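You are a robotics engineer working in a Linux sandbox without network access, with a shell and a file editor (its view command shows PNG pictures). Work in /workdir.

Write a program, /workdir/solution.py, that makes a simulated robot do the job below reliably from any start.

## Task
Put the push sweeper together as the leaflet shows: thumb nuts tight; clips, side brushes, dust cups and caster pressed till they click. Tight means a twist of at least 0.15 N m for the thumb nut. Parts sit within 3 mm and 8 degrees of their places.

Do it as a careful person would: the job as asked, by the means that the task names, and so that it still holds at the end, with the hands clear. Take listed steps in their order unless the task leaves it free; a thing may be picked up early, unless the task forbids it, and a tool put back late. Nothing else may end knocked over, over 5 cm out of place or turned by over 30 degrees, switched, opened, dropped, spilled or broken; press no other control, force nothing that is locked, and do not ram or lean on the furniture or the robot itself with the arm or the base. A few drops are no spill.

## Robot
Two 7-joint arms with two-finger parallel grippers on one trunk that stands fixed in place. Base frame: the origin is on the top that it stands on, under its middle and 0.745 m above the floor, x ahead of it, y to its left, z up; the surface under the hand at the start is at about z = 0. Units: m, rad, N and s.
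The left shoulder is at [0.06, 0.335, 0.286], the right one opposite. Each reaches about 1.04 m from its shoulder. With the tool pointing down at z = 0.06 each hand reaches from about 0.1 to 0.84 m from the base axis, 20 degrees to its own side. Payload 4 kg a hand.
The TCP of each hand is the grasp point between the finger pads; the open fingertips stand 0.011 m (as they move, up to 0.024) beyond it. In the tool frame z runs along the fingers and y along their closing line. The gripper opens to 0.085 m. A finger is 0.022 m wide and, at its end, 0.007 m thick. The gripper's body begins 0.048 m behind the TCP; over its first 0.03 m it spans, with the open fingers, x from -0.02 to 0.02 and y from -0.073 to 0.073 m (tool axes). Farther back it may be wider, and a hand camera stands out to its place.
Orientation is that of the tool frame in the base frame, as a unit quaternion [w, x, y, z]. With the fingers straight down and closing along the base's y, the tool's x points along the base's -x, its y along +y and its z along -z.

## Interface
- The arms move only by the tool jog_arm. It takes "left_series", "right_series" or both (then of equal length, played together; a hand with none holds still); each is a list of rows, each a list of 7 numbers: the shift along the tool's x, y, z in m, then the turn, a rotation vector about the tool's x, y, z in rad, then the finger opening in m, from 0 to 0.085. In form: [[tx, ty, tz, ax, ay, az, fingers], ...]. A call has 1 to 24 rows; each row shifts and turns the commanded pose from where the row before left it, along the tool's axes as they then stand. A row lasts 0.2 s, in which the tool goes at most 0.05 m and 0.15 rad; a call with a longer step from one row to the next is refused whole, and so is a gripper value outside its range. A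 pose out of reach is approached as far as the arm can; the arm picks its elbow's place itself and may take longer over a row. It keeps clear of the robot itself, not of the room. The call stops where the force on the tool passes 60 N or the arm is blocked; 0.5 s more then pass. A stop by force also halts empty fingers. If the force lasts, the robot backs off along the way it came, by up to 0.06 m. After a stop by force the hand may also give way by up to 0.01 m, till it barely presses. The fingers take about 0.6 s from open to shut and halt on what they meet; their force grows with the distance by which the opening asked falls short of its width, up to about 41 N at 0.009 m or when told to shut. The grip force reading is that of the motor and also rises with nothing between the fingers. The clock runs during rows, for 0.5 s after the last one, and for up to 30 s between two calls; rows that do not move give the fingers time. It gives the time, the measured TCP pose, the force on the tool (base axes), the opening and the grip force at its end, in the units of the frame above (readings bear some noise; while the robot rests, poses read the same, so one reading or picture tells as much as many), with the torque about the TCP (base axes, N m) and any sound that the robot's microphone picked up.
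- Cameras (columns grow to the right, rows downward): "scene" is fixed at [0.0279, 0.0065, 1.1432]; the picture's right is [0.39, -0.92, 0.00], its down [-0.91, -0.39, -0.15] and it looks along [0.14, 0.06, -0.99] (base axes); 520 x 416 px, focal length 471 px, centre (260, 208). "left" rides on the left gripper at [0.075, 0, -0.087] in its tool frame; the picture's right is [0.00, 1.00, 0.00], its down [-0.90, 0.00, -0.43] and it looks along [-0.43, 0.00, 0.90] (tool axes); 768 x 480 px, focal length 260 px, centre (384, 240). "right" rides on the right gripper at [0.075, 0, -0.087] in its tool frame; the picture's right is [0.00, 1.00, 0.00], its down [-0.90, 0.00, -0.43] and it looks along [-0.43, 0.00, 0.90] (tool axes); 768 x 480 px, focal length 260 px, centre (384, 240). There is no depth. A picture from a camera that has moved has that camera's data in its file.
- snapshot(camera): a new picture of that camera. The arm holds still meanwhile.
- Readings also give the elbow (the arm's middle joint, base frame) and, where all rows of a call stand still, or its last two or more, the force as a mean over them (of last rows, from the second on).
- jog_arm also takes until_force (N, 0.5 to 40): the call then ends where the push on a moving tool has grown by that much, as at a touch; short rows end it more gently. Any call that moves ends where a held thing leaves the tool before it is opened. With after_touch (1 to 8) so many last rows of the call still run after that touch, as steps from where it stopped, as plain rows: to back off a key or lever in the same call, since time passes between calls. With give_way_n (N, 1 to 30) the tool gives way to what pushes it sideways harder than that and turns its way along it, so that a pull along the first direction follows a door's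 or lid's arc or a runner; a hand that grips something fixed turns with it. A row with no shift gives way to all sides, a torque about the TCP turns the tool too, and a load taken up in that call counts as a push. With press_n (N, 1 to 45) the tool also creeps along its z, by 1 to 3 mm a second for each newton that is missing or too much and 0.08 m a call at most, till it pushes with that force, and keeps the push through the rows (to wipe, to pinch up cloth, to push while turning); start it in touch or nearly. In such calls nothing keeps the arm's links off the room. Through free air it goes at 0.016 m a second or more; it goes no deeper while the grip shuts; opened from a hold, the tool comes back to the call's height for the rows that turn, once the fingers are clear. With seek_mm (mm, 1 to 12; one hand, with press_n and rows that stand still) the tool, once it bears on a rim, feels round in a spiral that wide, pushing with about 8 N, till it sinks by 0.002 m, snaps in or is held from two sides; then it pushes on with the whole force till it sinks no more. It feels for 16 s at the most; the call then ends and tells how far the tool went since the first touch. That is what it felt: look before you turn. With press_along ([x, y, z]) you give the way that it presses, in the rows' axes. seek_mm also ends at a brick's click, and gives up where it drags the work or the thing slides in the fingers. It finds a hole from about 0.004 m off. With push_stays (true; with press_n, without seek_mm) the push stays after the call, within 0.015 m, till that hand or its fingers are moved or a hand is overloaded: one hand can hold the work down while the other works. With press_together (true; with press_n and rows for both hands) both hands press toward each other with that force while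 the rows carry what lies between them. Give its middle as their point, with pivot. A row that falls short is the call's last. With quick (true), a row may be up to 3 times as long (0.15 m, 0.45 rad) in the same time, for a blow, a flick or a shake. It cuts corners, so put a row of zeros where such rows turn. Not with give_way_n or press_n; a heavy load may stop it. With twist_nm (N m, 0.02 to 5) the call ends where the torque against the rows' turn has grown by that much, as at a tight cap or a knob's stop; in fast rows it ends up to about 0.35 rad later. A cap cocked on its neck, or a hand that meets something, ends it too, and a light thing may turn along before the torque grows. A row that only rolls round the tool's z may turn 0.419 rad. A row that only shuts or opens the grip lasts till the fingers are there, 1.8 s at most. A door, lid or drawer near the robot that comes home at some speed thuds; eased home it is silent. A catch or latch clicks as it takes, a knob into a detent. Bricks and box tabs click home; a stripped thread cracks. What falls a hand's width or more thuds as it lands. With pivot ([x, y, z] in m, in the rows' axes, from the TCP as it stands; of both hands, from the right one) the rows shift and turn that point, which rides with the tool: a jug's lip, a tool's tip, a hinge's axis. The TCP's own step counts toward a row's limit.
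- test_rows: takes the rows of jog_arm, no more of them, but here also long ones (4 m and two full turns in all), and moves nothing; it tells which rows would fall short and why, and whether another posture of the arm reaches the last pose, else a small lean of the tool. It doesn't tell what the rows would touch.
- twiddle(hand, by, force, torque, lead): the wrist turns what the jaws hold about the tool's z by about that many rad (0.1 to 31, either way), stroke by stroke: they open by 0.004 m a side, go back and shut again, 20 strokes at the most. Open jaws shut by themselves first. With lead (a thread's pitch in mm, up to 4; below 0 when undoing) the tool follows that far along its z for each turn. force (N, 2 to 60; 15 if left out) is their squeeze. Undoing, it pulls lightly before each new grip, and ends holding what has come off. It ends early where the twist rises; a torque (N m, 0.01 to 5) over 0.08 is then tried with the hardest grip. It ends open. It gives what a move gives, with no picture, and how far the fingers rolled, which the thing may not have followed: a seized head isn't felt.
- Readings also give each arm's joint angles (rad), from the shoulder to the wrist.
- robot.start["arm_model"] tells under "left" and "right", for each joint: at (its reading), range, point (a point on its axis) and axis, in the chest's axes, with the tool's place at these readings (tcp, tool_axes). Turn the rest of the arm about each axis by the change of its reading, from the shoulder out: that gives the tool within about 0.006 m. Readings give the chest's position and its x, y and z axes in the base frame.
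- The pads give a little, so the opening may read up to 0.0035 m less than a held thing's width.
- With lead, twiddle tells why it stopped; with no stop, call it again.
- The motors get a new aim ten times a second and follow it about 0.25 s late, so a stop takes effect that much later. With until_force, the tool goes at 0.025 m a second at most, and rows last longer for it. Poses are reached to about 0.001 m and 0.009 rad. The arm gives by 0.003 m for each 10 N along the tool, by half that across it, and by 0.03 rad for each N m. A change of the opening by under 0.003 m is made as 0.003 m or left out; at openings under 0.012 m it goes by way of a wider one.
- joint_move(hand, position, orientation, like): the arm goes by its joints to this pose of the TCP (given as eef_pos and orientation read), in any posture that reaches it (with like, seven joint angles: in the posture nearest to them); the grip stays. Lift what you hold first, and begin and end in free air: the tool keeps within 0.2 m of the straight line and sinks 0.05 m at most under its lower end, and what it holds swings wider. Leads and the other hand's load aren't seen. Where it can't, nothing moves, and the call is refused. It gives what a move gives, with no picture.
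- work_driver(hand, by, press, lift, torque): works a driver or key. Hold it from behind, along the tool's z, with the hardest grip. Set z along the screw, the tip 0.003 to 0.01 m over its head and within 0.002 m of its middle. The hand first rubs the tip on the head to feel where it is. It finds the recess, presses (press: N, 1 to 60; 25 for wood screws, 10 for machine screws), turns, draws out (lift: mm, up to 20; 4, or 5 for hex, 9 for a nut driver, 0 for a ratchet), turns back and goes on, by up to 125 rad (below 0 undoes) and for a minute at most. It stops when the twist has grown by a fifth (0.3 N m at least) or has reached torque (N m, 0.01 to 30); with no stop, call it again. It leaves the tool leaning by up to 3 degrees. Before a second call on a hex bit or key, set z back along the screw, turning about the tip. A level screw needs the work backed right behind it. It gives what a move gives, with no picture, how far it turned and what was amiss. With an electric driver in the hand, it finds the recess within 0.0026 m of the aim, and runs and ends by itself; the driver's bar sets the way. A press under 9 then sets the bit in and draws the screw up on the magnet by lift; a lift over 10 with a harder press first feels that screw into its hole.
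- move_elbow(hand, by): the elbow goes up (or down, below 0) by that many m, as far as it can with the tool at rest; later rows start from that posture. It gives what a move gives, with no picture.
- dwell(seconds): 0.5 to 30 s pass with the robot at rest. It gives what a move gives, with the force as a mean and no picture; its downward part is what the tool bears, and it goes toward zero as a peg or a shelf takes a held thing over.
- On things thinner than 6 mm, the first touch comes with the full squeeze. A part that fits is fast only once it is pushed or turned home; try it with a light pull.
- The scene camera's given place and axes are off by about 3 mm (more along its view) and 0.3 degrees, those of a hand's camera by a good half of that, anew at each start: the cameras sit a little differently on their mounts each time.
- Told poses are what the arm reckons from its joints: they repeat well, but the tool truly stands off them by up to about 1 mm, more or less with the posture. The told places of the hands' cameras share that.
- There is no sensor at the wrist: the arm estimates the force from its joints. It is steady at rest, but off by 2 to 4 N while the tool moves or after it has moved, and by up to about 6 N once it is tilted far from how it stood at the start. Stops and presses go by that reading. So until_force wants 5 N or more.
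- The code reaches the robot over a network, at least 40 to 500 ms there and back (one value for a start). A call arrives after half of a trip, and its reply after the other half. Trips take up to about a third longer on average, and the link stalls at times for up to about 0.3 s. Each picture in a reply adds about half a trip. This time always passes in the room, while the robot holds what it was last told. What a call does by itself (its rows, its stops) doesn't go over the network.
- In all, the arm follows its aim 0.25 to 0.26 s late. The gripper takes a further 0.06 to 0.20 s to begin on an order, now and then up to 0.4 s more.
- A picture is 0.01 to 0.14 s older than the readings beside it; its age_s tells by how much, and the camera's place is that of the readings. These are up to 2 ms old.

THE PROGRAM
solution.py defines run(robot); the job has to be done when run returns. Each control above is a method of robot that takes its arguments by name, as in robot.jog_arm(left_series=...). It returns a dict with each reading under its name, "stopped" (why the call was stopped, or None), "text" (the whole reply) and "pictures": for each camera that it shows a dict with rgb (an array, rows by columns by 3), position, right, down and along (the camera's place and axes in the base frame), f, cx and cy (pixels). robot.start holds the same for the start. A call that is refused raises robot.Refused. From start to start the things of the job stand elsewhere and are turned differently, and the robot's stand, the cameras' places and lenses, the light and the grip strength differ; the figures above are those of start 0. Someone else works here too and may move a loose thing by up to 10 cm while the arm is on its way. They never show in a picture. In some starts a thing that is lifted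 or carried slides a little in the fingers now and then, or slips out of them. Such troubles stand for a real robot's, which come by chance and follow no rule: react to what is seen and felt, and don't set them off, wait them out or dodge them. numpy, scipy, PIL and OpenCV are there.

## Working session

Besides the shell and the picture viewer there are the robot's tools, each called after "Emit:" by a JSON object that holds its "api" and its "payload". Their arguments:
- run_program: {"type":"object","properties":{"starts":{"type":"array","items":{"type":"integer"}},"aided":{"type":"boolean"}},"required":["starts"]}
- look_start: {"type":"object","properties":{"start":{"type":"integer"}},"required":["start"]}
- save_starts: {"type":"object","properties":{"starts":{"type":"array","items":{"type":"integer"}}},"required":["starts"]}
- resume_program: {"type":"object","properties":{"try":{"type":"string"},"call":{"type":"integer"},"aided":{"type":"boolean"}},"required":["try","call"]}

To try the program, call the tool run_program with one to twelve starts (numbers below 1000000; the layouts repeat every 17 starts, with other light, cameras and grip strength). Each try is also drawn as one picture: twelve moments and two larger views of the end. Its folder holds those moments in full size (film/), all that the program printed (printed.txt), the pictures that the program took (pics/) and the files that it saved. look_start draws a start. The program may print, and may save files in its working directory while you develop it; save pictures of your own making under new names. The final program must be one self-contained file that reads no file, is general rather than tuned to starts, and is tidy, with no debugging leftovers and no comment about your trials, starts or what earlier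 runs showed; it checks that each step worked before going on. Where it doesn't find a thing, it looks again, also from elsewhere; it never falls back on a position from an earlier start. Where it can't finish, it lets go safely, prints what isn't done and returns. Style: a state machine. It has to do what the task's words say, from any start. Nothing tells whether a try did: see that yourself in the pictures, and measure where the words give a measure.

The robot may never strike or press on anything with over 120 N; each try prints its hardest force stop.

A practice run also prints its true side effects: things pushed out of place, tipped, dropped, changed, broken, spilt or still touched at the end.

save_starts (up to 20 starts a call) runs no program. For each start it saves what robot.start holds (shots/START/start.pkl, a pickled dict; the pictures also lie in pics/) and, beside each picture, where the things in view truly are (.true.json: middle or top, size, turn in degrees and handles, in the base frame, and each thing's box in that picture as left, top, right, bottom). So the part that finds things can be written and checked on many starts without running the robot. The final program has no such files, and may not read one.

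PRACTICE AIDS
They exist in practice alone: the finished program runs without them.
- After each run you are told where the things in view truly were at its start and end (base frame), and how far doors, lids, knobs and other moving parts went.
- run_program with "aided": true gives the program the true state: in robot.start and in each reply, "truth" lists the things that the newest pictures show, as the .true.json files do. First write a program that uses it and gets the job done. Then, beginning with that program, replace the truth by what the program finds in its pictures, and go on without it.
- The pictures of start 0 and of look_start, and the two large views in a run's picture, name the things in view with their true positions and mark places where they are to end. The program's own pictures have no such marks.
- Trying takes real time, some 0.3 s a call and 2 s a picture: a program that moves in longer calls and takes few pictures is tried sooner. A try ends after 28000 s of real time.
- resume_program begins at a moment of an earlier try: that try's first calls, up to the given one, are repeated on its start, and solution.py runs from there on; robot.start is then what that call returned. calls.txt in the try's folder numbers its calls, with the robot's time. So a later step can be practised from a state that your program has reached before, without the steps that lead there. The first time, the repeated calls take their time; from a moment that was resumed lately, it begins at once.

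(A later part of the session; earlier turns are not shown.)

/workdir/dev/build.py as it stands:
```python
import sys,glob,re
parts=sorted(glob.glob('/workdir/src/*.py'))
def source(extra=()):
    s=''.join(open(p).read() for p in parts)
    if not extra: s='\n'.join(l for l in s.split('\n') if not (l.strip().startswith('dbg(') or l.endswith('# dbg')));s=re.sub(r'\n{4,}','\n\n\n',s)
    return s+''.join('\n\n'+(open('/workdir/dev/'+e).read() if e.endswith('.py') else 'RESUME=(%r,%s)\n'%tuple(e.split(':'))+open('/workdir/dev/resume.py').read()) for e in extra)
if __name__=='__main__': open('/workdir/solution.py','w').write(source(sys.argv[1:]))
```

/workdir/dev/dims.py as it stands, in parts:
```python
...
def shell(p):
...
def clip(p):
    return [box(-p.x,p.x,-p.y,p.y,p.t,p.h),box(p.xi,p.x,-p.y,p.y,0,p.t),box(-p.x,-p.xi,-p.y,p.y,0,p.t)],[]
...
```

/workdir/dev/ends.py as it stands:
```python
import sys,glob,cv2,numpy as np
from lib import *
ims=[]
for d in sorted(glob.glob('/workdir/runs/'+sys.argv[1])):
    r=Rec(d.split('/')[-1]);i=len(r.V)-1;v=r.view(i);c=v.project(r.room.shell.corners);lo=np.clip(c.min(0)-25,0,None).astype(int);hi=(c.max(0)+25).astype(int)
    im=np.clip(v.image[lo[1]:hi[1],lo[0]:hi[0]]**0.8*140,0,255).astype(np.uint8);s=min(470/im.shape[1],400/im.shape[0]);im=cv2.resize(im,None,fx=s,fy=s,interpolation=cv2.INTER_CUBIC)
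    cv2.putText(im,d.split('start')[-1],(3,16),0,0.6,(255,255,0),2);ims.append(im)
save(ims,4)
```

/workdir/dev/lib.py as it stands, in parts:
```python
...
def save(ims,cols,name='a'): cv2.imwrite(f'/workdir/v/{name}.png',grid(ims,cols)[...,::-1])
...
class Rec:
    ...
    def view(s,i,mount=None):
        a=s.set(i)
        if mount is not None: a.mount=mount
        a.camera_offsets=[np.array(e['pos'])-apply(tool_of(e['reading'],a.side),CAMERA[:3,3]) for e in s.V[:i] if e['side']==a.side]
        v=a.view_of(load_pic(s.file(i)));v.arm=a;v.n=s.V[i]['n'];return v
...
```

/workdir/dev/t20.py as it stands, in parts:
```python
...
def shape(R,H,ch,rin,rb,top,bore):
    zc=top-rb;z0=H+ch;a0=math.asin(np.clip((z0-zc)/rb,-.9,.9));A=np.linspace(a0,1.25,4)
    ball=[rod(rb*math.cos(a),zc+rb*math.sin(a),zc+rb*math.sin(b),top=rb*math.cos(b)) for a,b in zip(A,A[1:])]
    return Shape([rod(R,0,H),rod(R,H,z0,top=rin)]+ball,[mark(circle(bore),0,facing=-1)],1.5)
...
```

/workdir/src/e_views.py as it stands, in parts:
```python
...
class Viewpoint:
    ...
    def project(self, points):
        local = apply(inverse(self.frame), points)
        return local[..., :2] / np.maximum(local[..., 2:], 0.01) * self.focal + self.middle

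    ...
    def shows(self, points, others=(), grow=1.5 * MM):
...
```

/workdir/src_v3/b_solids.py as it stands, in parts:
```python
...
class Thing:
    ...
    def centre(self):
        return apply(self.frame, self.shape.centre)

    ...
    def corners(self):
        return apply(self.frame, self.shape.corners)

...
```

```bash
cd /workdir/dev; python ends.py '032_*'; cat ../src/h_motion.py | head -130; cat ../src/c_shapes.py
```

```text
# ---------------------------------------------------------------- moving the arms

TUCKED = (-0.2, 0, 2.3, 0, 1.04)        # the angles of the middle joints with which an arm swings past the pole


class Setback(Exception):
    """A step did not go as planned; the job takes stock and tries again."""


class Slip(Setback):
    """A part has left the fingers."""


class Refusal(Setback):
    """The robot has refused a call."""


MISHAPS = (Setback, ArithmeticError, LookupError, ValueError, QhullError, cv2.error)     # with those of the reckoning


class Room:
    """Where it is safe to move. Walls are not seen: they are taken to stand clear of everything that is."""

    WAYS = circle(1, sides=48)
    WALL_GAP = 0.016            # by which the bounds lie inside the walls, at the least

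    def __init__(self):
        self.bounds = np.full(len(self.WAYS), -math.inf)
        self.hoped = 0.0                    # room beyond the bounds that a trip counts on; the arm feels its way there
        self.walled = np.zeros(len(self.WAYS), bool)        # the ways in which a wall has been felt
        self.shell = self.leaflet = None
        self.parts, self.stands = [], []
        self.open_places = {kind: list(kind.places) for kind in KINDS}
        self.on_table = np.zeros((0, 2))
        self.heard_click = False

    @property
    def wanted(self):
        """The kinds that are still to be fitted, in the leaflet's order."""
        return [kind for kind in KINDS if self.open_places[kind]]

    @property
    def loose(self):
        return [part for part in self.parts if not part.fitted]

    @property
    def contents(self):
        """The parts that have been fitted, in the shell's frame."""
        return [part for part in self.parts if part.fitted]

    @property
    def fitted(self):
        """The same in the room's."""
        return [part.at(self.shell.frame @ part.frame) for part in self.contents]

    def extents(self, centres, radii):
        """How far a set of balls reaches in each of the ways."""
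        return (np.atleast_2d(centres)[..., :2] @ self.WAYS.T + np.reshape(radii, (-1, 1))).max(-2)

    def widen(self, centres, radii):
        self.bounds = np.maximum(self.bounds, self.extents(centres, radii))

    def hope_only_for(self, extents):
        self.hoped = np.clip(extents.max(0) + 0.02 - self.bounds, 0, self.hoped)

    def wall_gap(self, points):
        return (self.bounds + self.hoped - points[..., :2] @ self.WAYS.T).min(-1)

    def is_in_shell(self, point, margin=MM):
        return Thing(SHELL_BULK, self.shell.frame).distance(point[None] * (1, 1, 0))[0] < margin

    def fixtures(self):
        return [POLE] + [self.leaflet] * (self.leaflet is not None)

    def lying_about(self):
        """The loose parts that there is good reason to believe in, and their stands."""
        parts = [part for part in self.loose if part.is_sure or part.evidence > 0.2]
        return parts + [part.stand for part in parts if part.stand and part.is_sure] + self.stands

    def clutter(self):
        """The shell as a block, and the parts that lie about."""
        return self.lying_about() + ([Thing(SHELL_BULK, self.shell.frame)] if self.shell else [])

    def obstacles(self, but=None):
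        """All that is on the table, in its true shape."""
        return [thing for thing in self.lying_about() if thing is not but] + [self.shell] + self.fitted


class Arm:
    """One arm with its gripper and camera."""

    def __init__(self, robot, side, room):
        self.robot, self.side, self.room = robot, side, room
        self.chain = Chain(robot.start, side)
        self.reading, self.other = robot.start, None
        self.mount, self.calibrated = np.eye(4), False
        self.camera_offsets = []                        # of the camera's told place from where the tool's puts it
        self.aim, self.grip = self.tool, FULL_OPEN      # what the arm and the fingers were last told
        self.load = None                                # the part in the fingers, in the tool's frame
        self.parked, self.trail = False, []             # the postures by which it last travelled
        self.chance = np.random.default_rng(0)

    # ---- readings

    @property
    def tool(self):
        w, x, y, z = self.reading[self.side + "_orientation"]
        return pose(self.reading[self.side + "_eef_pos"], Rotation.from_quat([x, y, z, w]).as_matrix())

    @property
    def posture(self):
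        return np.array(self.reading[self.side + "_joint angles"], float)

    @property
    def opening(self):
        return float(np.clip(self.reading[self.side + "_width"], 0, FULL_OPEN))

    @property
    def force(self):
        return np.array(self.reading[self.side + "_wrist_force"], float)

    @property
    def twist(self):
        """The torque that holds the tool back from rolling forward."""
        return -float(self.tool[:3, 2] @ self.reading[self.side + "_moment"])

    @property
    def level_axes(self):


# ---------------------------------------------------------------- the sweeper's parts
# The shell's frame lies on the table under its middle, with x toward the gears.

def shell_shape():
    outer, inner = rounded(95, 137, 30, 3), rounded(92.3, 134.3, 27.3, 3)
    solids = [prism(inner, 0, 4.2), rod(8, 4.2, 30, -69), rod(4, 30, 39, -69)]
    solids += [prism([outer[i - 1], outer[i], inner[i], inner[i - 1]], 0, 20) for i in range(len(outer))]
    for s in (1, -1):
        for x, y in ((6, 90), (28.4, 76), (61.1, 86.5)):
            solids += [rod(6.2, 4.2, 11, x, s * y), rod(3, 11, 27, x, s * y)]
        solids += [rod(7, 4.2, 31.5, 61.1, s * 27), rod(3, 31.5, 45.7, 61.1, s * 27),
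                   box(49.1, 73.1, s * 110.5, s * 115.5, 4.2, 31.5)]
        for y0, y1 in ((65, 104), (120.5, 128)):
            solids.append(box(-22.45, -15.55, s * y0, s * y1, 4.2, 28.1))
            for k in (1, -1):
                cheek = [(9, 4.2), (9, 37.2), (5.75, 37.2), (3.45, 34.1), (3.45, 4.2)]
                solids.append(prism([(k * x - 19, z) for x, z in cheek], s * y0, s * y1, 1))
        solids += [box(-22.45, -15.55, s * y, s * (y + 2), 28.1, 34.2) for y in (75, 94)]
        solids += [box(7.1, 24.4, s * 46.55, s * 50.35, 4.2, 20)]
        solids += [box(x, x + 2.8, s * 39.1, s * 46.55, 4.2, 20) for x in (7.1, 21.6)]
        solids += [box(-84.8, -51.1, s * y, s * (y + 2.8), 4.2, 14) for y in (17.5, 108.6)]
        solids += [box(x, x + 2.15, s * 20, s * 100, 4.2, top) for x, top in ((-48.15, 9), (-91.8, 12))]
    return Shape(solids, [mark(rectangle(29, 45, -30, 30), 4.4)], 2.5)


def gear_shape(teeth, radius, shaft=None):
    tooth = prism([(radius - 0.5, -1), (radius + 3.8, -0.4), (radius + 3.8, 0.4), (radius - 0.5, 1)], 0, 8)
    solids = [rod(radius, 0, 8), rod(7, 8, 20)] + [tooth.turned(EZ * k * math.tau / teeth) for k in range(teeth)]
    if shaft:
        return Shape(solids + [rod(5, 20, shaft)], [], 1.5)
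    return Shape(solids, [mark(circle(3.35), 20), mark(circle(3.35), 0, facing=-1)], 1.5)


def comb_shape():
    teeth = [box(-2, 2, y - 1.4, y + 1.4, 28, 37) for y in range(-42, 43, 6)]
    return Shape([box(-5, 5, -46, 46, 0, 28)] + teeth, [], 2)


def roller_shape():
    return Shape([rod(22.1, -60.6, 60.6, axis=1)] + [rod(2.9, 60.6 * s, 74.5 * s, axis=1) for s in (1, -1)], [], 2)


def wheel_shape():
    solids = [rod(26, -4.8, 4.8, axis=1, sides=32)]
    for s in (1, -1):
        solids += [rod(26, 4.8 * s, 7.05 * s, axis=1, top=24, sides=32), rod(2.7, 7.05 * s, 14.2 * s, axis=1)]
    return Shape(solids, [], 1.5)


def clip_shape():
    legs = [box(x, x + 3.6, -17, 17, 0, 8.4) for x in (-13.3, 9.7)]
    return Shape([box(-13.3, 13.3, -17, 17, 8.4, 16)] + legs, [], 1.5)


def cover_shape():
    holes = [mark(circle(radius, 0, s * y), level, facing=facing) for s in (1, -1)
             for radius, y in ((3.7, 27), (5.9, 86.5)) for level, facing in ((3, 1), (-3, -1))]
    return Shape([prism(rounded(23, 117, 8, 4), -3, 3)], 3 * holes, 2)


def nut_shape():
    return Shape([rod(12.6, 4, 16), rod(8, 0, 4)], [mark(circle(3.4), 16), mark(circle(3.4), 0, facing=-1)], 1.5)


def brush_shape():
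    bristles = prism(rectangle(-2.2, 2.2, 5, 7), 12.9, 45.7, 0, rectangle(-6.1, 6.1, 14.4, 16.4))
    return Shape([rod(13.9, 0, 15)] + [bristles.turned(EZ * k * math.tau / 3) for k in range(3)],
                 [mark(circle(5.3), 0, facing=-1)], 1.5, centre=(0, 0, 8))


def caster_shape():
    ball = [(7.3 * math.cos(angle), 18.9 + 7.3 * math.sin(angle)) for angle in (0.207, 0.57, 0.94, 1.3)]
    solids = [rod(radius, low, high, top=top) for (radius, low), (top, high) in zip(ball, ball[1:])]
    bore = mark(circle(4.5), 0, facing=-1)
    return Shape([rod(11.55, 0, 18.5), rod(11.55, 18.5, 20.4, top=9.5)] + solids, 2 * [bore], 1.5)


def cup_shape():
    arrow = [(-10.8, -3.65), (-1.3, -3.65), (-1.3, -10.7), (10.7, 0), (-1.3, 10.7), (-1.3, 3.65), (-10.8, 3.65)]
    mouth = mark(rectangle(-40.8, 40.8, 7.5, 31.5), 20, 0)
    return Shape([box(-20, 20, -43.4, 43.4, 0, 34)], 2 * [mark(arrow, 34)] + [mouth], 2)


def cradle_shape(length, inner, outer):
    return Shape([box(-23, 23, -length, length, 0, 6)] + [box(-11, 11, s * inner, s * outer, 6, 38) for s in (1, -1)])


SHELL = shell_shape()
SHELL_BULK = Shape([prism(rounded(95, 137, 30, 3), 0, 20), box(-90, 85, -128, 128, 20, 58)])

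# The leaflet's frame lies on the table under its lower edge, with x pointing away behind it.
LEAFLET_FACE = spun(-60 * DEG * EY)
LEAFLET = Shape([prism([(0, 0), (152, 265), (158, 265), (193, 0)], -213, 213, 1)])
LEAFLET_DRAWINGS = ([(218, y) for y in range(-160, 161, 80)] + [(133, y) for y in (-160, 0, 80, 160)]
                    + [(45, 160), (50, 40), (50, -120)])Traceback (most recent call last):
  File "/workdir/dev/ends.py", line 6, in <module>
    im=np.clip(v.image[lo[1]:hi[1],lo[0]:hi[0]]**0.8*140,0,255).astype(np.uint8);s=min(470/im.shape[1],400/im.shape[0]);im=cv2.resize(im,None,fx=s,fy=s,interpolation=cv2.INTER_CUBIC)
                                                                                       ~~~^~~~~~~~~~~~
ZeroDivisionError: division by zero
```

View /workdir/v/a.png

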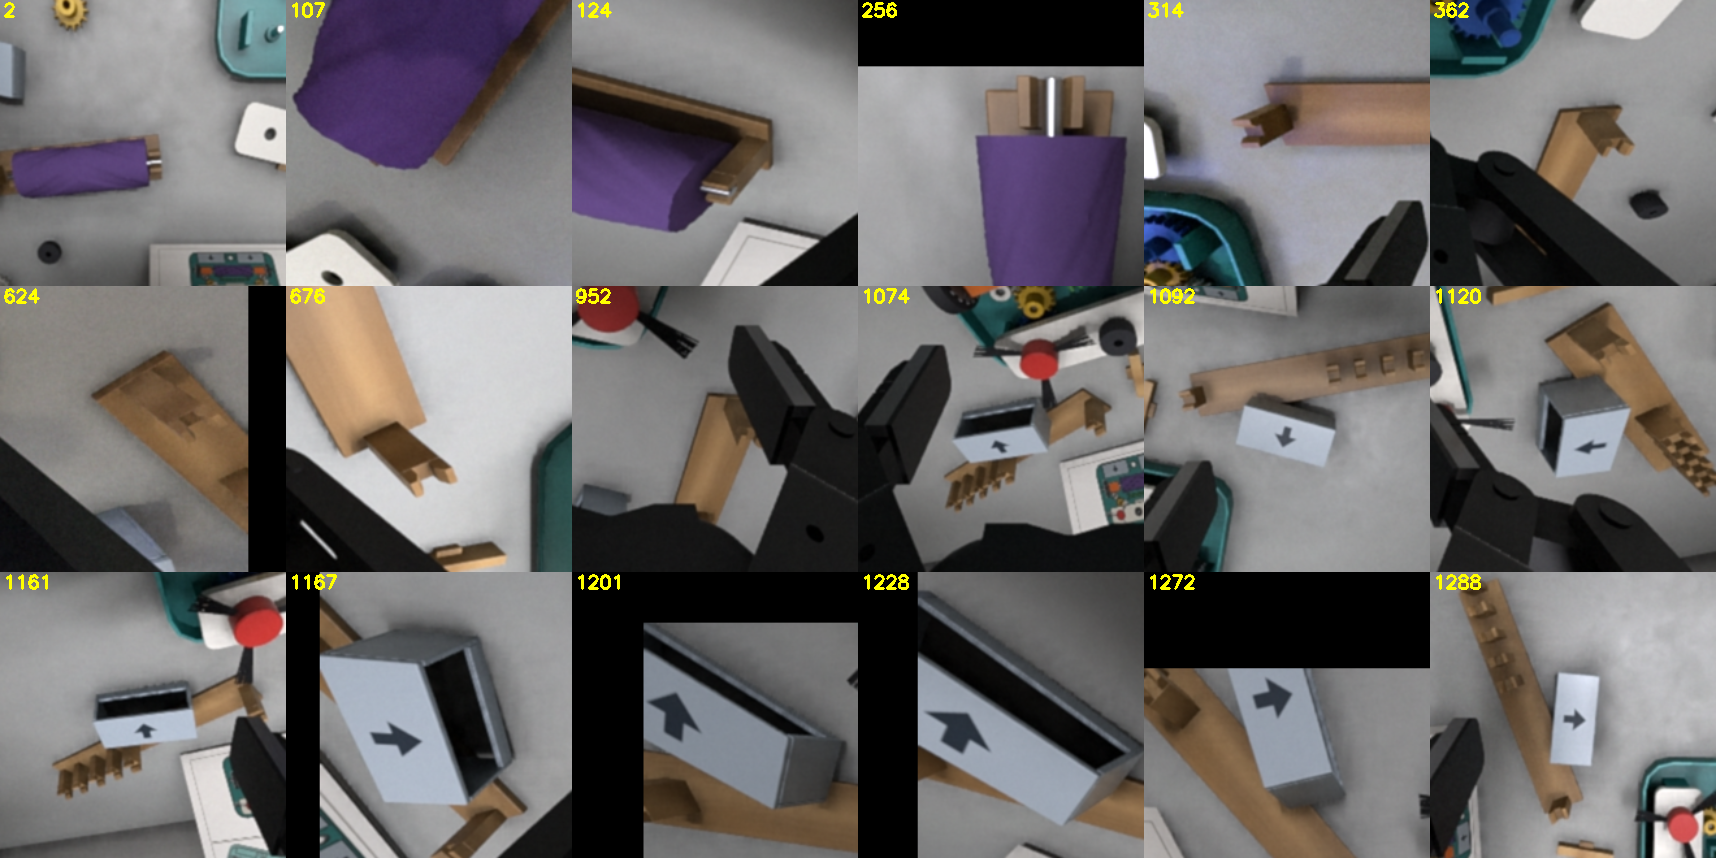

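```bash
cd /workdir/dev; cat ends.py; sed -n 130,440p ../src/h_motion.py
```

```text
import sys,glob,cv2,numpy as np
from lib import *
ims=[]
for d in sorted(glob.glob('/workdir/runs/'+sys.argv[1])):
    r=Rec(d.split('/')[-1]);i=len(r.V)-1;v=r.view(i);c=v.project(r.room.shell.corners);lo=np.clip(c.min(0)-25,0,None).astype(int);hi=(c.max(0)+25).astype(int)
    im=np.clip(v.image[lo[1]:hi[1],lo[0]:hi[0]]**0.8*140,0,255).astype(np.uint8);s=min(470/im.shape[1],400/im.shape[0]);im=cv2.resize(im,None,fx=s,fy=s,interpolation=cv2.INTER_CUBIC)
    cv2.putText(im,d.split('start')[-1],(3,16),0,0.6,(255,255,0),2);ims.append(im)
save(ims,4)
    def level_axes(self):
        """Along the pads, across them and upward."""
        across = self.tool[:3, 1]
        up = unit(EZ - across * across[2])
        return np.c_[np.cross(across, up), across, up]

    @property
    def carried(self):
        return self.load.at(self.tool @ self.load.frame)

    def call(self, control, aim=None, **arguments):
        """Works a control; aim is the pose that it leaves the arm with, where that is known."""
        try:
            reply = getattr(self.robot, control)(**arguments)
        except self.robot.Refused as refusal:
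            raise Refusal(f"{control} was refused: {refusal}") from refusal
        self.reading = self.other.reading = {**self.reading, **reply}
        self.aim = self.tool if aim is None or reply["stopped"] else aim
        self.room.heard_click |= bool(re.search("heard:.*(snap|click)", reply["text"]))
        if self.load and ("left the tool" in str(reply["stopped"]) or self.opening < 2 * MM):
            load, self.load = self.load, None
            raise Slip(f"the {load.kind.name} has slipped out")
        return reply

    # ---- the body as an obstacle

    def body(self):
        return self.chain.limbs(self.posture) + [Thing(hand_shape(round(self.opening / MM)), self.tool)]

    def blockers(self, posture, tool, opening, with_other=True):
        """What may stand in the way of this hand's camera."""
        own = [Thing(hand_shape(round(opening / MM)), tool), self.chain.limbs(posture)[0], self.chain.column()]
        return own + [self.other.chain.column()] + self.other.body() * with_other + self.room.fixtures()

    def view_of(self, picture):
        """A view whose place is reckoned as the tool's is, so that the two are off in the same way."""
        self.camera_offsets.append(picture["position"] - apply(self.tool, CAMERA[:3, 3]))
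        picture = {**picture, "position": picture["position"] - np.mean(self.camera_offsets, 0)}
        return View(picture, self.mount, self.blockers(self.posture, self.tool, self.opening))

    def look(self):
        return self.view_of(self.call("snapshot", self.aim, camera=self.side)["pictures"][self.side])

    def clearance(self, postures, opening, things, load=None, with_other=True):
        """For each posture: the gap to the walls, to the robot and fixtures, and to the table and these things."""
        centres, radii = self.chain.beads(postures, opening)
        if load is not None:
            tools = self.chain.forward(postures)[1]
            points = apply(load.frame, load.shape.points[::1 + len(load.shape.points) // 60])
            centres = np.concatenate([centres, points @ tools[:, :3, :3].transpose(0, 2, 1) + tools[:, None, :3, 3]], 1)
            radii = np.r_[radii, np.zeros(len(points))]

        def gap(obstacles, first=0):
            points = centres[:, first:].reshape(-1, 3)
            least = np.min([t.distance(points, 0.09) for t in obstacles] or [np.ones(len(points))], 0)
            return (least.reshape(len(postures), -1) - radii[first:]).min(1)

        upper, hand = slice(0, Chain.UPPER_BEADS), slice(Chain.LIMB_BEADS, None)
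        folded = norm(centres[:, upper, None] - centres[:, None, hand]) - radii[upper, None] - radii[hand]
        other = [self.other.chain.column()] + (self.other.bulk() if with_other else [self.other.chain.raised_arm()])
        robot = np.min([folded.min((1, 2)), gap([self.chain.column()], Chain.UPPER_BEADS),
                        gap(other + self.room.fixtures())], 0)
        table = np.minimum((centres[..., 2] - radii).min(1), gap(things, Chain.LIMB_BEADS))
        return (self.room.wall_gap(centres) - radii).min(1), robot, table

    def extents(self, postures):
        return self.room.extents(*self.chain.beads(postures, self.opening))

    def bulk(self):
        return self.chain.limbs(self.posture) + [Thing(HAND_BULK, self.tool)]

    def margin(self, postures, with_other=True, daring=0.0):
        """By how much each posture is clear enough to pass through."""
        opening = self.opening if self.load else max(self.opening, self.grip)
        walls, robot, table = self.clearance(postures, opening, self.room.clutter(), self.load, with_other)
        return np.min([walls + 2 * daring, robot - 0.015 + daring, table - 0.012 + 0.5 * daring], 0)

    def strain(self, tools, opening, things):
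        """How near each pose comes to the joints' limits and to obstacles; infinite where it can't be taken."""
        postures, slack = self.chain.solve(tools)
        cost, reached = np.full(len(tools), math.inf), slack > 0.05
        if reached.any():
            walls, robot, table = self.clearance(postures[reached], opening, things, with_other=False)
            gaps = np.array([(slack[reached] - 0.05) / 0.25, (walls + 0.012) / 0.05,
                             (robot - 0.009) / 0.03, table / 0.004])
            nearness = np.maximum(1 - gaps, 0) ** 2
            cost[reached] = np.where(gaps.min(0) > 0, np.array([0.3, 1, 1, 1]) @ nearness, math.inf)
        return cost + 0.4 * norm((tools[:, :3, 3] - self.chain.shoulder)[:, :2]) ** 2

    # ---- long moves, by the joints

    def postures_about(self, middle, count, radii, heights, tilt):
        """Postures, and their poses, with the tool more or less downward, drawn from all round a point."""
        draw = self.chance.uniform
        heading, yaw, out = draw(-math.pi, math.pi, count), draw(-math.pi, math.pi, count), draw(*radii, count)
        tools = np.tile(np.eye(4), (count, 1, 1))
        tools[:, :3, :3] = Rotation.from_euler("ZY", np.c_[yaw, draw(-tilt, tilt, count)]).as_matrix() @ DOWN
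        tools[:, :2, 3] = middle[:2] + np.c_[out * np.cos(heading), out * np.sin(heading)]
        tools[:, 2, 3] = draw(*heights, count)
        postures, slack = self.chain.solve(tools)
        return postures[slack > 0.1], tools[slack > 0.1]

    def route(self, goal, daring, power):
        """Postures that lead to the goal by straight moves of the joints, or None; shorter ones at a higher power."""
        ends = np.array([self.posture, goal])
        needed = min(0, self.margin(ends, daring=daring).min() - 0.002)

        def span(a, b):
            return norm((b - a) * (0.5, 0.6, 0.4, 0.5, 0.25, 0.25, 0.12))

        def is_free(a, b):
            return all(self.margin(np.linspace(a, b, 3 + int(span(a, b) / step)), daring=daring).min() >= needed
                       for step in (0.08, 0.012))

        if is_free(*ends):
            return [goal]
        stops = self.stops_near(ends, 40 * power ** 2)
        stops = stops[self.margin(stops, daring=daring) >= needed]
        stops = np.vstack([ends, stops[np.argsort(span(ends[0], stops) + span(stops, goal))[:150 * power]]])
        lengths, known = (span(stops[:, None], stops) + 0.1) ** power, {}
        while len(known) < 250 * power ** 2:
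            before, path = dijkstra(lengths, indices=1, return_predecessors=True)[1], [0]
            if before[0] < 0:
                break
            while path[-1] != 1:
                path.append(before[path[-1]])
            for a, b in zip(path, path[1:]):
                if (a, b) not in known:
                    known[a, b] = known[b, a] = is_free(stops[a], stops[b])
                    lengths[a, b] = lengths[b, a] = 0.5 * lengths[a, b] * known[a, b]
                if not known[a, b]:
                    break
            else:
                kept = [0]
                for k in range(1, len(path) - 1):
                    kept += [path[k]] * (not is_free(stops[kept[-1]], stops[path[k + 1]]))
                return [*stops[kept[1:]], goal]
        return None

    def find_route(self, goal):
        """Tries with wide margins, then with narrow ones, then through space that has yet to be felt."""
        room, hoped = self.room, self.room.hoped
        for beyond, daring in ((0, 0), (0, 0.006), (0, 0.012), (0.03, 0.012), (0.06, 0.012)):
            room.hoped = np.maximum(hoped, beyond * ~room.walled)
            route = self.route(goal, daring, 1) or self.route(goal, daring, 2)
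            room.hoped = hoped
            if route:
                return route
        raise Setback(f"the {self.side} arm finds no free way")

    def stops_near(self, ends, count):
        """Postures by way of which the arm may get from one end to the other."""
        above = [shifted(tool, EZ * up) for tool in self.chain.forward(ends)[1] for up in (0.02, 0.06, 0.15)]
        raised, slack = self.chain.solve(np.array(above))
        upright = ends * (1, 0.15, 1, 1, 1, 1, 1)
        untwisted = upright + upright[:, [2]] * (1, 0, -1, 0, 0, 0, 0)
        tucked = np.array([(heading, *TUCKED, roll) for heading, roll in np.linspace(*ends[:, [0, 6]], 6)])
        scattered = np.repeat([*ends, *(ends + tucked[[0, -1]]) / 2], [count, count, count // 4, count // 4], 0)
        stops = np.vstack([upright, untwisted, raised[slack > 0], tucked, *self.trail,
                           scattered + self.chance.normal(0, 0.25, scattered.shape) * (1, 1, 0, 1, 1, 1, 1),
                           self.postures_about(self.chain.shoulder, 600, (0.15, 0.6), (0.1, 0.5), 0.4)[0]])
        return stops[((stops > self.chain.limits[:, 0] + 0.05) & (stops < self.chain.limits[:, 1] - 0.05)).all(1)]

    def legs(self, start, end):
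        """Splits a move of the joints until the tool keeps near the straight line in each leg."""
        path = self.chain.forward(np.linspace(start, end, 9))[1][:, :3, 3]
        strays = norm(path - np.linspace(path[0], path[-1], 9)).max() > 0.12
        sinks = path[:, 2].min() < min(path[0, 2], path[-1, 2]) - 0.025
        middle = (start + end) / 2
        return self.legs(start, middle) + self.legs(middle, end) if strays or sinks else [end]

    def swing(self, posture, tool):
        """One leg of a long move; where the robot refuses it, rows follow the same path."""
        x, y, z, w = Rotation.from_matrix(tool[:3, :3]).as_quat().tolist()
        try:
            stopped = self.call("joint_move", tool, hand=self.side, position=tool[:3, 3].tolist(),
                                orientation=[w, x, y, z], like=posture.tolist())["stopped"]
        except Refusal:
            dbg('REFUSED', self.side, self.posture, posture, tool[:3, 3], 'other', self.other.posture, self.clearance(np.linspace(self.posture, posture, 9), self.opening, []))
            if np.abs(posture - self.posture).max() < 0.3:
                return self.slide(tool)
            halfway = (self.posture + posture) / 2
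            self.swing(halfway, self.chain.forward(halfway[None])[1][0])
            return self.swing(posture, tool)
        if stopped:
            raise Setback(f"the {self.side} arm was {stopped}")

    def feel_way(self, posture):
        """Gains space that may hold a wall in steps so short that the wall would only be touched."""
        room, ends = self.room, self.chain.beads(np.array([self.posture, posture]), self.opening)[0]
        path = np.linspace(self.posture, posture, 2 + int(norm(ends[1] - ends[0]).max() / MM))
        tools, bounds = self.chain.forward(path)[1], np.maximum.accumulate(self.extents(path) - room.WALL_GAP)
        for k in range(len(path)):
            gains = bounds[k] - room.bounds
            if gains.max() < 2.5 * MM:
                continue
            before = self.force
            self.swing(path[k], tools[k])
            lag, push = norm(self.tool[:3, 3] - tools[k, :3, 3]), norm(self.force - before)
            dbg('  felt', k, round(lag / MM, 1), round(push, 1), gains.max().round(4))
            if lag > 1.2 * MM and push > 6 or lag > 3 * MM or push > 10:
                room.walled |= gains > MM
                room.hoped = room.hoped * ~room.walled
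                self.swing(path[max(k - 20, 0)], tools[max(k - 20, 0)])
                raise Setback(f"the {self.side} arm has touched a wall")
            room.bounds = np.maximum(room.bounds, bounds[k])

    def travel(self, tool):
        """Goes to a far pose of the tool, round whatever is in the way."""
        goal = self.chain.solve(tool[None])[0][0]
        if np.abs(goal - self.posture).max() < 0.01:
            return
        route = self.find_route(goal)
        self.parked, self.trail = False, [self.posture] + route
        legs = [leg for a, b in zip(self.trail, route) for leg in self.legs(a, b)]
        for leg, frame in zip(legs, [*self.chain.forward(np.array(legs))[1][:-1], tool]):
            self.feel_way(leg)
            self.swing(leg, frame)

    def park(self, tools=()):
        """Folds the arm up high, out of the way of the other one and of these poses of its tool."""
        postures = self.other.chain.solve(np.reshape(tools, (-1, 4, 4)))[0] if len(tools) else self.other.posture[None]
        if len(tools) > 1:
            postures = np.linspace(postures[0], postures[-1], 7)
        centres, radii = self.other.chain.beads(postures, FULL_OPEN)

        def room_left(posture, tool):
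            bulk = self.chain.limbs(posture) + [Thing(HAND_BULK, tool)]
            return min((thing.distance(centres.reshape(-1, 3), 0.2).reshape(len(postures), -1) - radii).min()
                       for thing in bulk)

        if self.parked and room_left(self.posture, self.tool) > 0.05:
            return
        headings = np.sign(self.chain.shoulder[1]) * np.arange(-165, 166, 15) * DEG
        spots = np.array([flat_pose(*self.chain.shoulder[:2], heading) @ pose((0.23, 0, 0.5), turn(EZ * math.pi) @ DOWN)
                          for heading in headings])
        stands = self.chain.solve(spots)[0]
        merits = [10 * min(margin, 0) + min(room_left(posture, tool), 0.12) - 0.01 * abs(heading - 0.1 * headings[-1])
                  for margin, posture, tool, heading in zip(self.margin(stands), stands, spots, headings)]
        self.travel(spots[np.argmax(merits)])
        self.parked = True

    # ---- short moves, along straight lines

    def jog(self, rows, **options):
        aim = self.aim
        for row in rows:
            aim = aim @ pose(row[:3], turn(row[3:]))
        series = {self.side + "_series": [[*map(float, row), self.grip] for row in rows]}
        self.parked = False
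        return self.call("jog_arm", None if "press_n" in options else aim, **series, **options)

    def step(self, target, pace):
        """Tells the tool to go straight to a pose, by so much in each row."""
        shift, spin = apply(inverse(self.aim), target[:3, 3]), turn_of(inverse(self.aim) @ target)
        count = int(np.clip(math.ceil(max(norm(shift) / pace, norm(spin) / 0.14)), 1, 24))
        stopped = self.jog([np.r_[turn(-spin * k / count) @ shift, spin] / count for k in range(count)])["stopped"]
        if stopped:
            raise Setback(f"the {self.side} arm was {stopped}")

    def slide(self, target, pace=0.012):
        """Goes straight to a pose, through free air."""
        self.step(target, pace)
        if norm(self.tool[:3, 3] - target[:3, 3]) > 2 * MM:         # after a push, the arm's own aim lies elsewhere
            self.aim = self.tool
            self.step(target, pace)
        if norm(self.tool[:3, 3] - target[:3, 3]) > 5 * MM:
            self.aim = self.tool
            raise Setback(f"the {self.side} hand falls short of its aim")

    def draw_in(self, reach):
        """Raises the hand over all things, and brings it within this reach of its shoulder."""
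        out = (self.aim[:3, 3] - self.chain.shoulder) * (1, 1, 0)
        self.slide(shifted(self.aim, EZ * (0.38 - self.aim[2, 3]) - unit(out) * max(norm(out) - reach, 0)), 0.03)

    def sink(self, target, up=EZ):
        """Comes down to a pose in short steps, as far as nothing is in the way; tells whether it got there."""
        unloaded, depth = self.force, (self.aim[:3, 3] - target[:3, 3]) @ up
        for height in np.linspace(depth, 0, max(math.ceil(depth / (3.8 * MM)), 1) + 1)[1:]:
            self.step(shifted(target, up * height), 2 * MM)
            lag = (self.tool[:3, 3] - self.aim[:3, 3]) @ up
            if lag > 1.3 * MM and (self.force - unloaded) @ up > 3.5 or lag > 3.5 * MM:
                dbg('    blocked', round(lag / MM, 1), self.force - unloaded, 'to go', round(norm(target[:3, 3] - self.tool[:3, 3]) / MM, 1))
                self.step(shifted(self.aim, up * lag), 2 * MM)
                return False
        return True

    def push_down(self, force, rows=np.zeros((10, 6)), **options):
        return self.jog(rows, press_n=force, press_along=(-self.aim[2, :3]).tolist(), **options)

    def roll(self, angle, pace, lead=0.0, **options):
        """Turns the tool about its z by so much in each row, following a thread; tells whether it was stopped."""
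        count = math.ceil(abs(angle) / pace)
        row = np.r_[EZ * lead / math.tau, EZ] * angle / count
        return bool(self.jog([row] * count, **options)["stopped"])

        self.grip = float(np.clip(opening, 0, FULL_OPEN))
        if abs(self.opening - self.grip) > 1.5 * MM:
            self.jog(np.zeros((1, 6)))

    def can_open_wide(self, posture):
        return self.clearance(posture[None], FULL_OPEN, [], with_other=False)[1][0] > 0.014

    def open_wide(self):
        """Opens an empty hand fully, unless the robot's own body is in the way."""
        if not self.load and self.can_open_wide(self.posture):
            self.set_grip(FULL_OPEN)
```

```bash
cd /workdir/dev; cat > ends.py <<'E'
import sys,glob,cv2,numpy as np
from lib import *
ims=[]
for d in sorted(glob.glob('/workdir/runs/'+sys.argv[1])):
    r=Rec(d.split('/')[-1])
    for i in range(len(r.V)-1,0,-1):
        v=r.view(i)
        if v.shows(r.room.shell.centre[None],[])[0] or i<len(r.V)-1 and v.shows(r.room.shell.corners[::9],[]).mean()>0.3: break
    c=v.project(r.room.shell.corners);lo=np.clip(c.min(0)-25,0,None).astype(int);hi=(c.max(0)+25).astype(int)
    im=np.clip(v.image[lo[1]:hi[1],lo[0]:hi[0]]**0.8*140,0,255).astype(np.uint8);s=min(470/im.shape[1],400/im.shape[0]);im=cv2.resize(im,None,fx=s,fy=s,interpolation=cv2.INTER_CUBIC)
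    cv2.putText(im,d.split('start')[-1],(3,16),0,0.6,(255,255,0),2);ims.append(im)
save(ims,4)
E
python ends.py '032_*'; grep -n "" /workdir/runs/032_start44655/log.txt | awk -F: '$1>0' | grep -n -i "cup" | head -5; tail -330 /workdir/runs/032_start44655/log.txt | cut -c1-170 | grep -v "CHOOSE\|SEARCH [0-9]" | head -150
```

```text
16:16:[27]   missed dust cup [-0.232 -0.049  0.017] 0.19
28:28:[44] [('small gear', np.float64(0.0)), ('small gear', 1), ('small gear', np.float64(0.57)), ('middle gear', np.float64(1.0)), ('middle gear', 1), ('large gear', np.float64(0.48)), ('large gear', np.float64(0.5)), ('comb', np.float64(0.52)), ('roller', np.float64(0.99)), ('wheel', np.float64(0.62)), ('wheel', np.float64(0.6)), ('wheel', np.float64(0.28)), ('clip', np.float64(0.29)), ('clip', 1), ('cover', 1), ('cover', 0.0), ('thumb nut', np.float64(0.49)), ('thumb nut', np.float64(0.97)), ('thumb nut', np.float64(0.15)), ('thumb nut', np.float64(0.06)), ('thumb nut', np.float64(0.06)), ('thumb nut', np.float64(0.04)), ('side brush', np.float64(0.64)), ('side brush', 1), ('caster', np.float64(0.01)), ('caster', np.float64(0.62)), ('dust cup', np.float64(0.83)), ('dust cup', 1), ('dust cup', np.float64(0.12))]
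519:519:[1014]   missed dust cup [ 0.341 -0.221  0.017] 1
570:570:[1078]   located dust cup 0.25 [0.388 0.137 0.021] up [-0.977 -0.006 -0.214] askew
638:638:[1108]   located dust cup 0.18 [-0.207 -0.098  0.043] up [0.003 1.    0.001] 
[1049] INSERT 1774.7
[1053]   insert 0 gap 0.6 [-0.3  0.4] [-1.6  1.7  2.2]
[1054]     heard: snap
[1054]   push 18 gap -0.5 [-2.1 -0.7 17. ] True
[1054] RELEASE 1781.8
[1058] CHECK 1787.6
[1059]   placed caster 1 [0.63 0.63] [-0.33  0.06 -0.41] [ 0.3  0.4 -0.2]
[1059]   colour 74 0.36
[1059] RECORD 1787.6
[1064]   notice ['dust cu0.68^', 'dust cu0.41^']
[1064] !! SEARCH: there is no room to take a look
[1064] RECOVER 1807.0
[1067]   notice []
[1070]   notice ['dust cu0.70^']
[1070] !! SEARCH: there is no room to take a look
[1070] RECOVER 1845.4
[1078]   located dust cup 0.25 [0.388 0.137 0.021] up [-0.977 -0.006 -0.214] askew
[1078]   notice []
[1078]   notice []
[1078]   notice []
[1078]   notice []
[1080]   notice ['dust cu0.76']
[1083]   notice []
[1086]   notice []
[1089]   notice ['dust cu0.43^', 'cover0.40']
[1092]   notice []
[1094]   missed small gear [0.322 0.279 0.011] 0.0
[1094]   notice ['dust cu0.84']
[1097]   notice []
[1099]   missed cover [-0.041 -0.353  0.013] 0.0
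[1099]   notice ['dust cu0.57^']
[1099] !! SEARCH: there is no room to take a look
[1099] RECOVER 2006.0
[1099] !! SEARCH: there is no room to take a look
[1099] RECOVER 2006.0
[1099] !! SEARCH: there is no room to take a look
[1099] RECOVER 2006.0
[1099] !! SEARCH: there is no room to take a look
[1099] RECOVER 2006.0
[1099] !! SEARCH: there is no room to take a look
[1099] RECOVER 2006.0
[1099] !! SEARCH: there is no room to take a look
[1099] RECOVER 2006.0
[1099] !! SEARCH: there is no room to take a look
[1099] RECOVER 2006.0
[1101]   notice ['dust cu0.69^', 'dust cu0.49^']
[1108]   located dust cup 0.18 [-0.207 -0.098  0.043] up [0.003 1.    0.001] 
[1108]   missed caster [-0.318 -0.058  0.011] 0.01
[1108]   missed dust cup [-0.088 -0.082  0.043] 0.09
[1108]   notice []
[1108]   notice ['dust cu0.51^']
[1108]   notice ['dust cu0.50^']
[1110]   notice ['dust cu0.73']
[1113]   missed dust cup [-0.086  0.558  0.02 ] 0.03
[1113]   notice ['dust cu0.76']
[1122]   located dust cup 0.39 [0.373 0.144 0.026] up [-0.553  0.012 -0.833] askew
[1128]   located dust cup 0.74 [0.217 0.422 0.017] up [-0.001  0.006  1.   ] 
[1128] PLAN dust cup left 2.49 staged [0.217 0.422 0.017] w 40.0 lean 20 20
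[1128] APPROACH 2142.1
[1131]   notice ['dust cu0.81', 'dust cu0.54^']
[1131]   seen 0.81 True [0. 0. 0.] [0. 0. 0.]
[1131] GRASP 2159.6
[1133]   close 0.72 [ 0.02 -0.76 -0.27] [ 0.  -0.  -0.3]
[1142]   width 40.0 missed [ 0.47  0.36 -0.12] [ 0.1  0.1 -0.3] [-0.9  1.   1.5]
[1143] SET_ASIDE 2176.1
[1148]   load 0.77 0.77 [0.  0.1 0.4] 0.5 40.0 
[1148]   settled 0.77 [0.  0.1 0.4] [-0.4 -0.4  0.2]
[1148]   notice ['dust cu0.51^']
[1157]   notice ['dust cu0.74', 'dust cu0.41^']
[1163]   located dust cup 0.72 [ 0.2   -0.111  0.017] up [-0.004  0.007  1.   ] 
[1163] PLAN dust cup left 0.76 [-0.069 -0.064  0.004] [ 0.2   -0.111  0.017] w 40.0 lean 0 0
[1163] APPROACH 2217.0
[1165]   notice ['dust cu0.79', 'dust cu0.70^']
[1165]   seen 0.79 True [0. 0. 0.] [0. 0. 0.]
[1165] GRASP 2225.0
[1167]   close 0.75 [ 0.12 -0.21 -0.23] [-0.   0.   0.1]
[1176]   width 40.0 missed [-0.07 -0.6   0.06] [-0.2 -0.  -0.2] [-0.5  1.5  2.6]
[1177] ALIGN 2243.6
[1179]   load 0.88 0.87 [0.2 0.2 0.5] 0.1 40.0 
[1179]   settled 0.88 [0.2 0.2 0.5] [-0.   0.1  0. ]
[1179]   seat [0.19 0.59 0.39] [-0.  -0.4  0. ]
[1181]   load 0.81 0.81 [ 0.1  0.  -0.1] 0.2 40.0 
[1181]   settled 0.81 [ 0.1  0.1 -0.1] [0.2 0.1 0.1]
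[1181]   seat [ 0.18  0.44 -0.51] [0.2 0.  0.1]
[1181] INSERT 2255.3
[1181]   ways [0.25 0.09]
[1189]   insert 0 gap 1.1 [-1.  -0.7] [0.8 1.9 3.3]
[1190]   push 18 gap 0.7 [ 0.6  2.2 17.5] False
[1191]     heard: snap
[1191]   push 30 gap -0.5 [ 2.3  6.2 29. ] True
[1191] RELEASE 2269.7
[1195] CHECK 2275.8
[1196]   placed dust cup 1 [0.91 0.91] [ 0.08 -0.92 -0.67] [0.  0.4 0.1]
[1196]   colour 81 0.98
[1196] RECORD 2275.8
[1196] RECOVER 2275.8
[1203]   located dust cup 0.28 [0.362 0.142 0.021] up [-1.    -0.003  0.002] 
[1203]   notice []
[1203]   notice []
[1203]   notice []
[1211]   located dust cup 0.11 [-0.109 -0.032  0.017] up [-0.001  0.003 -1.   ] 
[1211]   missed dust cup [-0.056 -0.079  0.043] 0.11
[1211]   notice ['dust cu0.73^']
[1211]   missed dust cup [-0.254 -0.092  0.043] 0.33
[1211]   notice ['dust cu0.46^']
[1211]   notice ['dust cu0.51^']
[1215] !! SEARCH: there is no room to take a look
[1215] RECOVER 2378.8
[1215] !! SEARCH: there is no room to take a look
[1215] RECOVER 2378.8
[1218]   notice []
[1221]   missed thumb nut [-0.388 -0.291  0.012] 0.15
[1221]   missed thumb nut [-0.35  -0.276  0.012] 0.04
[1221]   notice ['dust cu0.42^']
[1224]   notice ['dust cu0.40^']
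[1232]   located dust cup 0.28 [0.375 0.129 0.027] up [ 0.976 -0.025 -0.215] askew
[1232]   notice []
[1232]   notice []
[1232]   notice []
[1232]   notice []
[1234]   notice []
[1236]   notice []
[1239]   notice []
[1241]   missed dust cup [-0.108  0.431  0.017] 0.14
[1241]   notice []
[1245]   missed dust cup [-0.085  0.231  0.017] 0.1
[1245]   notice ['dust cu0.72^']
[1251]   shell 0.35 0.53 [-0.49 -1.3  -0.4 ] [-0.1  0.1 -0.3]
[1254]   located dust cup 0.2 [-0.082  0.561  0.02 ] up [-1.     0.002  0.   ] 
[1254]   missed thumb nut [-0.068  0.487  0.012] 0.17
[1254]   notice []
[1254]   shell 0.35 0.53 [-0.52 -1.34 -0.4 ] [-0.1  0.1 -0.3]
[1254]   notice []
[1254]   notice []
[1256]   missed dust cup [0.359 0.141 0.02 ] 0.0
[1256]   notice []
[1259]   missed dust cup [-0.084 -0.151  0.017] 0.02
[1259]   notice []
[1261]   notice []
[1261] !! SEARCH: there is no room to take a look
[1261] RECOVER 2613.7
[1261] !! SEARCH: there is no room to take a look
[1261] RECOVER 2613.7
[1261] !! SEARCH: there is no room to take a look
[1261] RECOVER 2613.7
[1261] !! SEARCH: there is no room to take a look
[1261] RECOVER 2613.7
[1261] !! SEARCH: there is no room to take a look
[1261] RECOVER 2613.7
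[1261] !! SEARCH: there is no room to take a look
```

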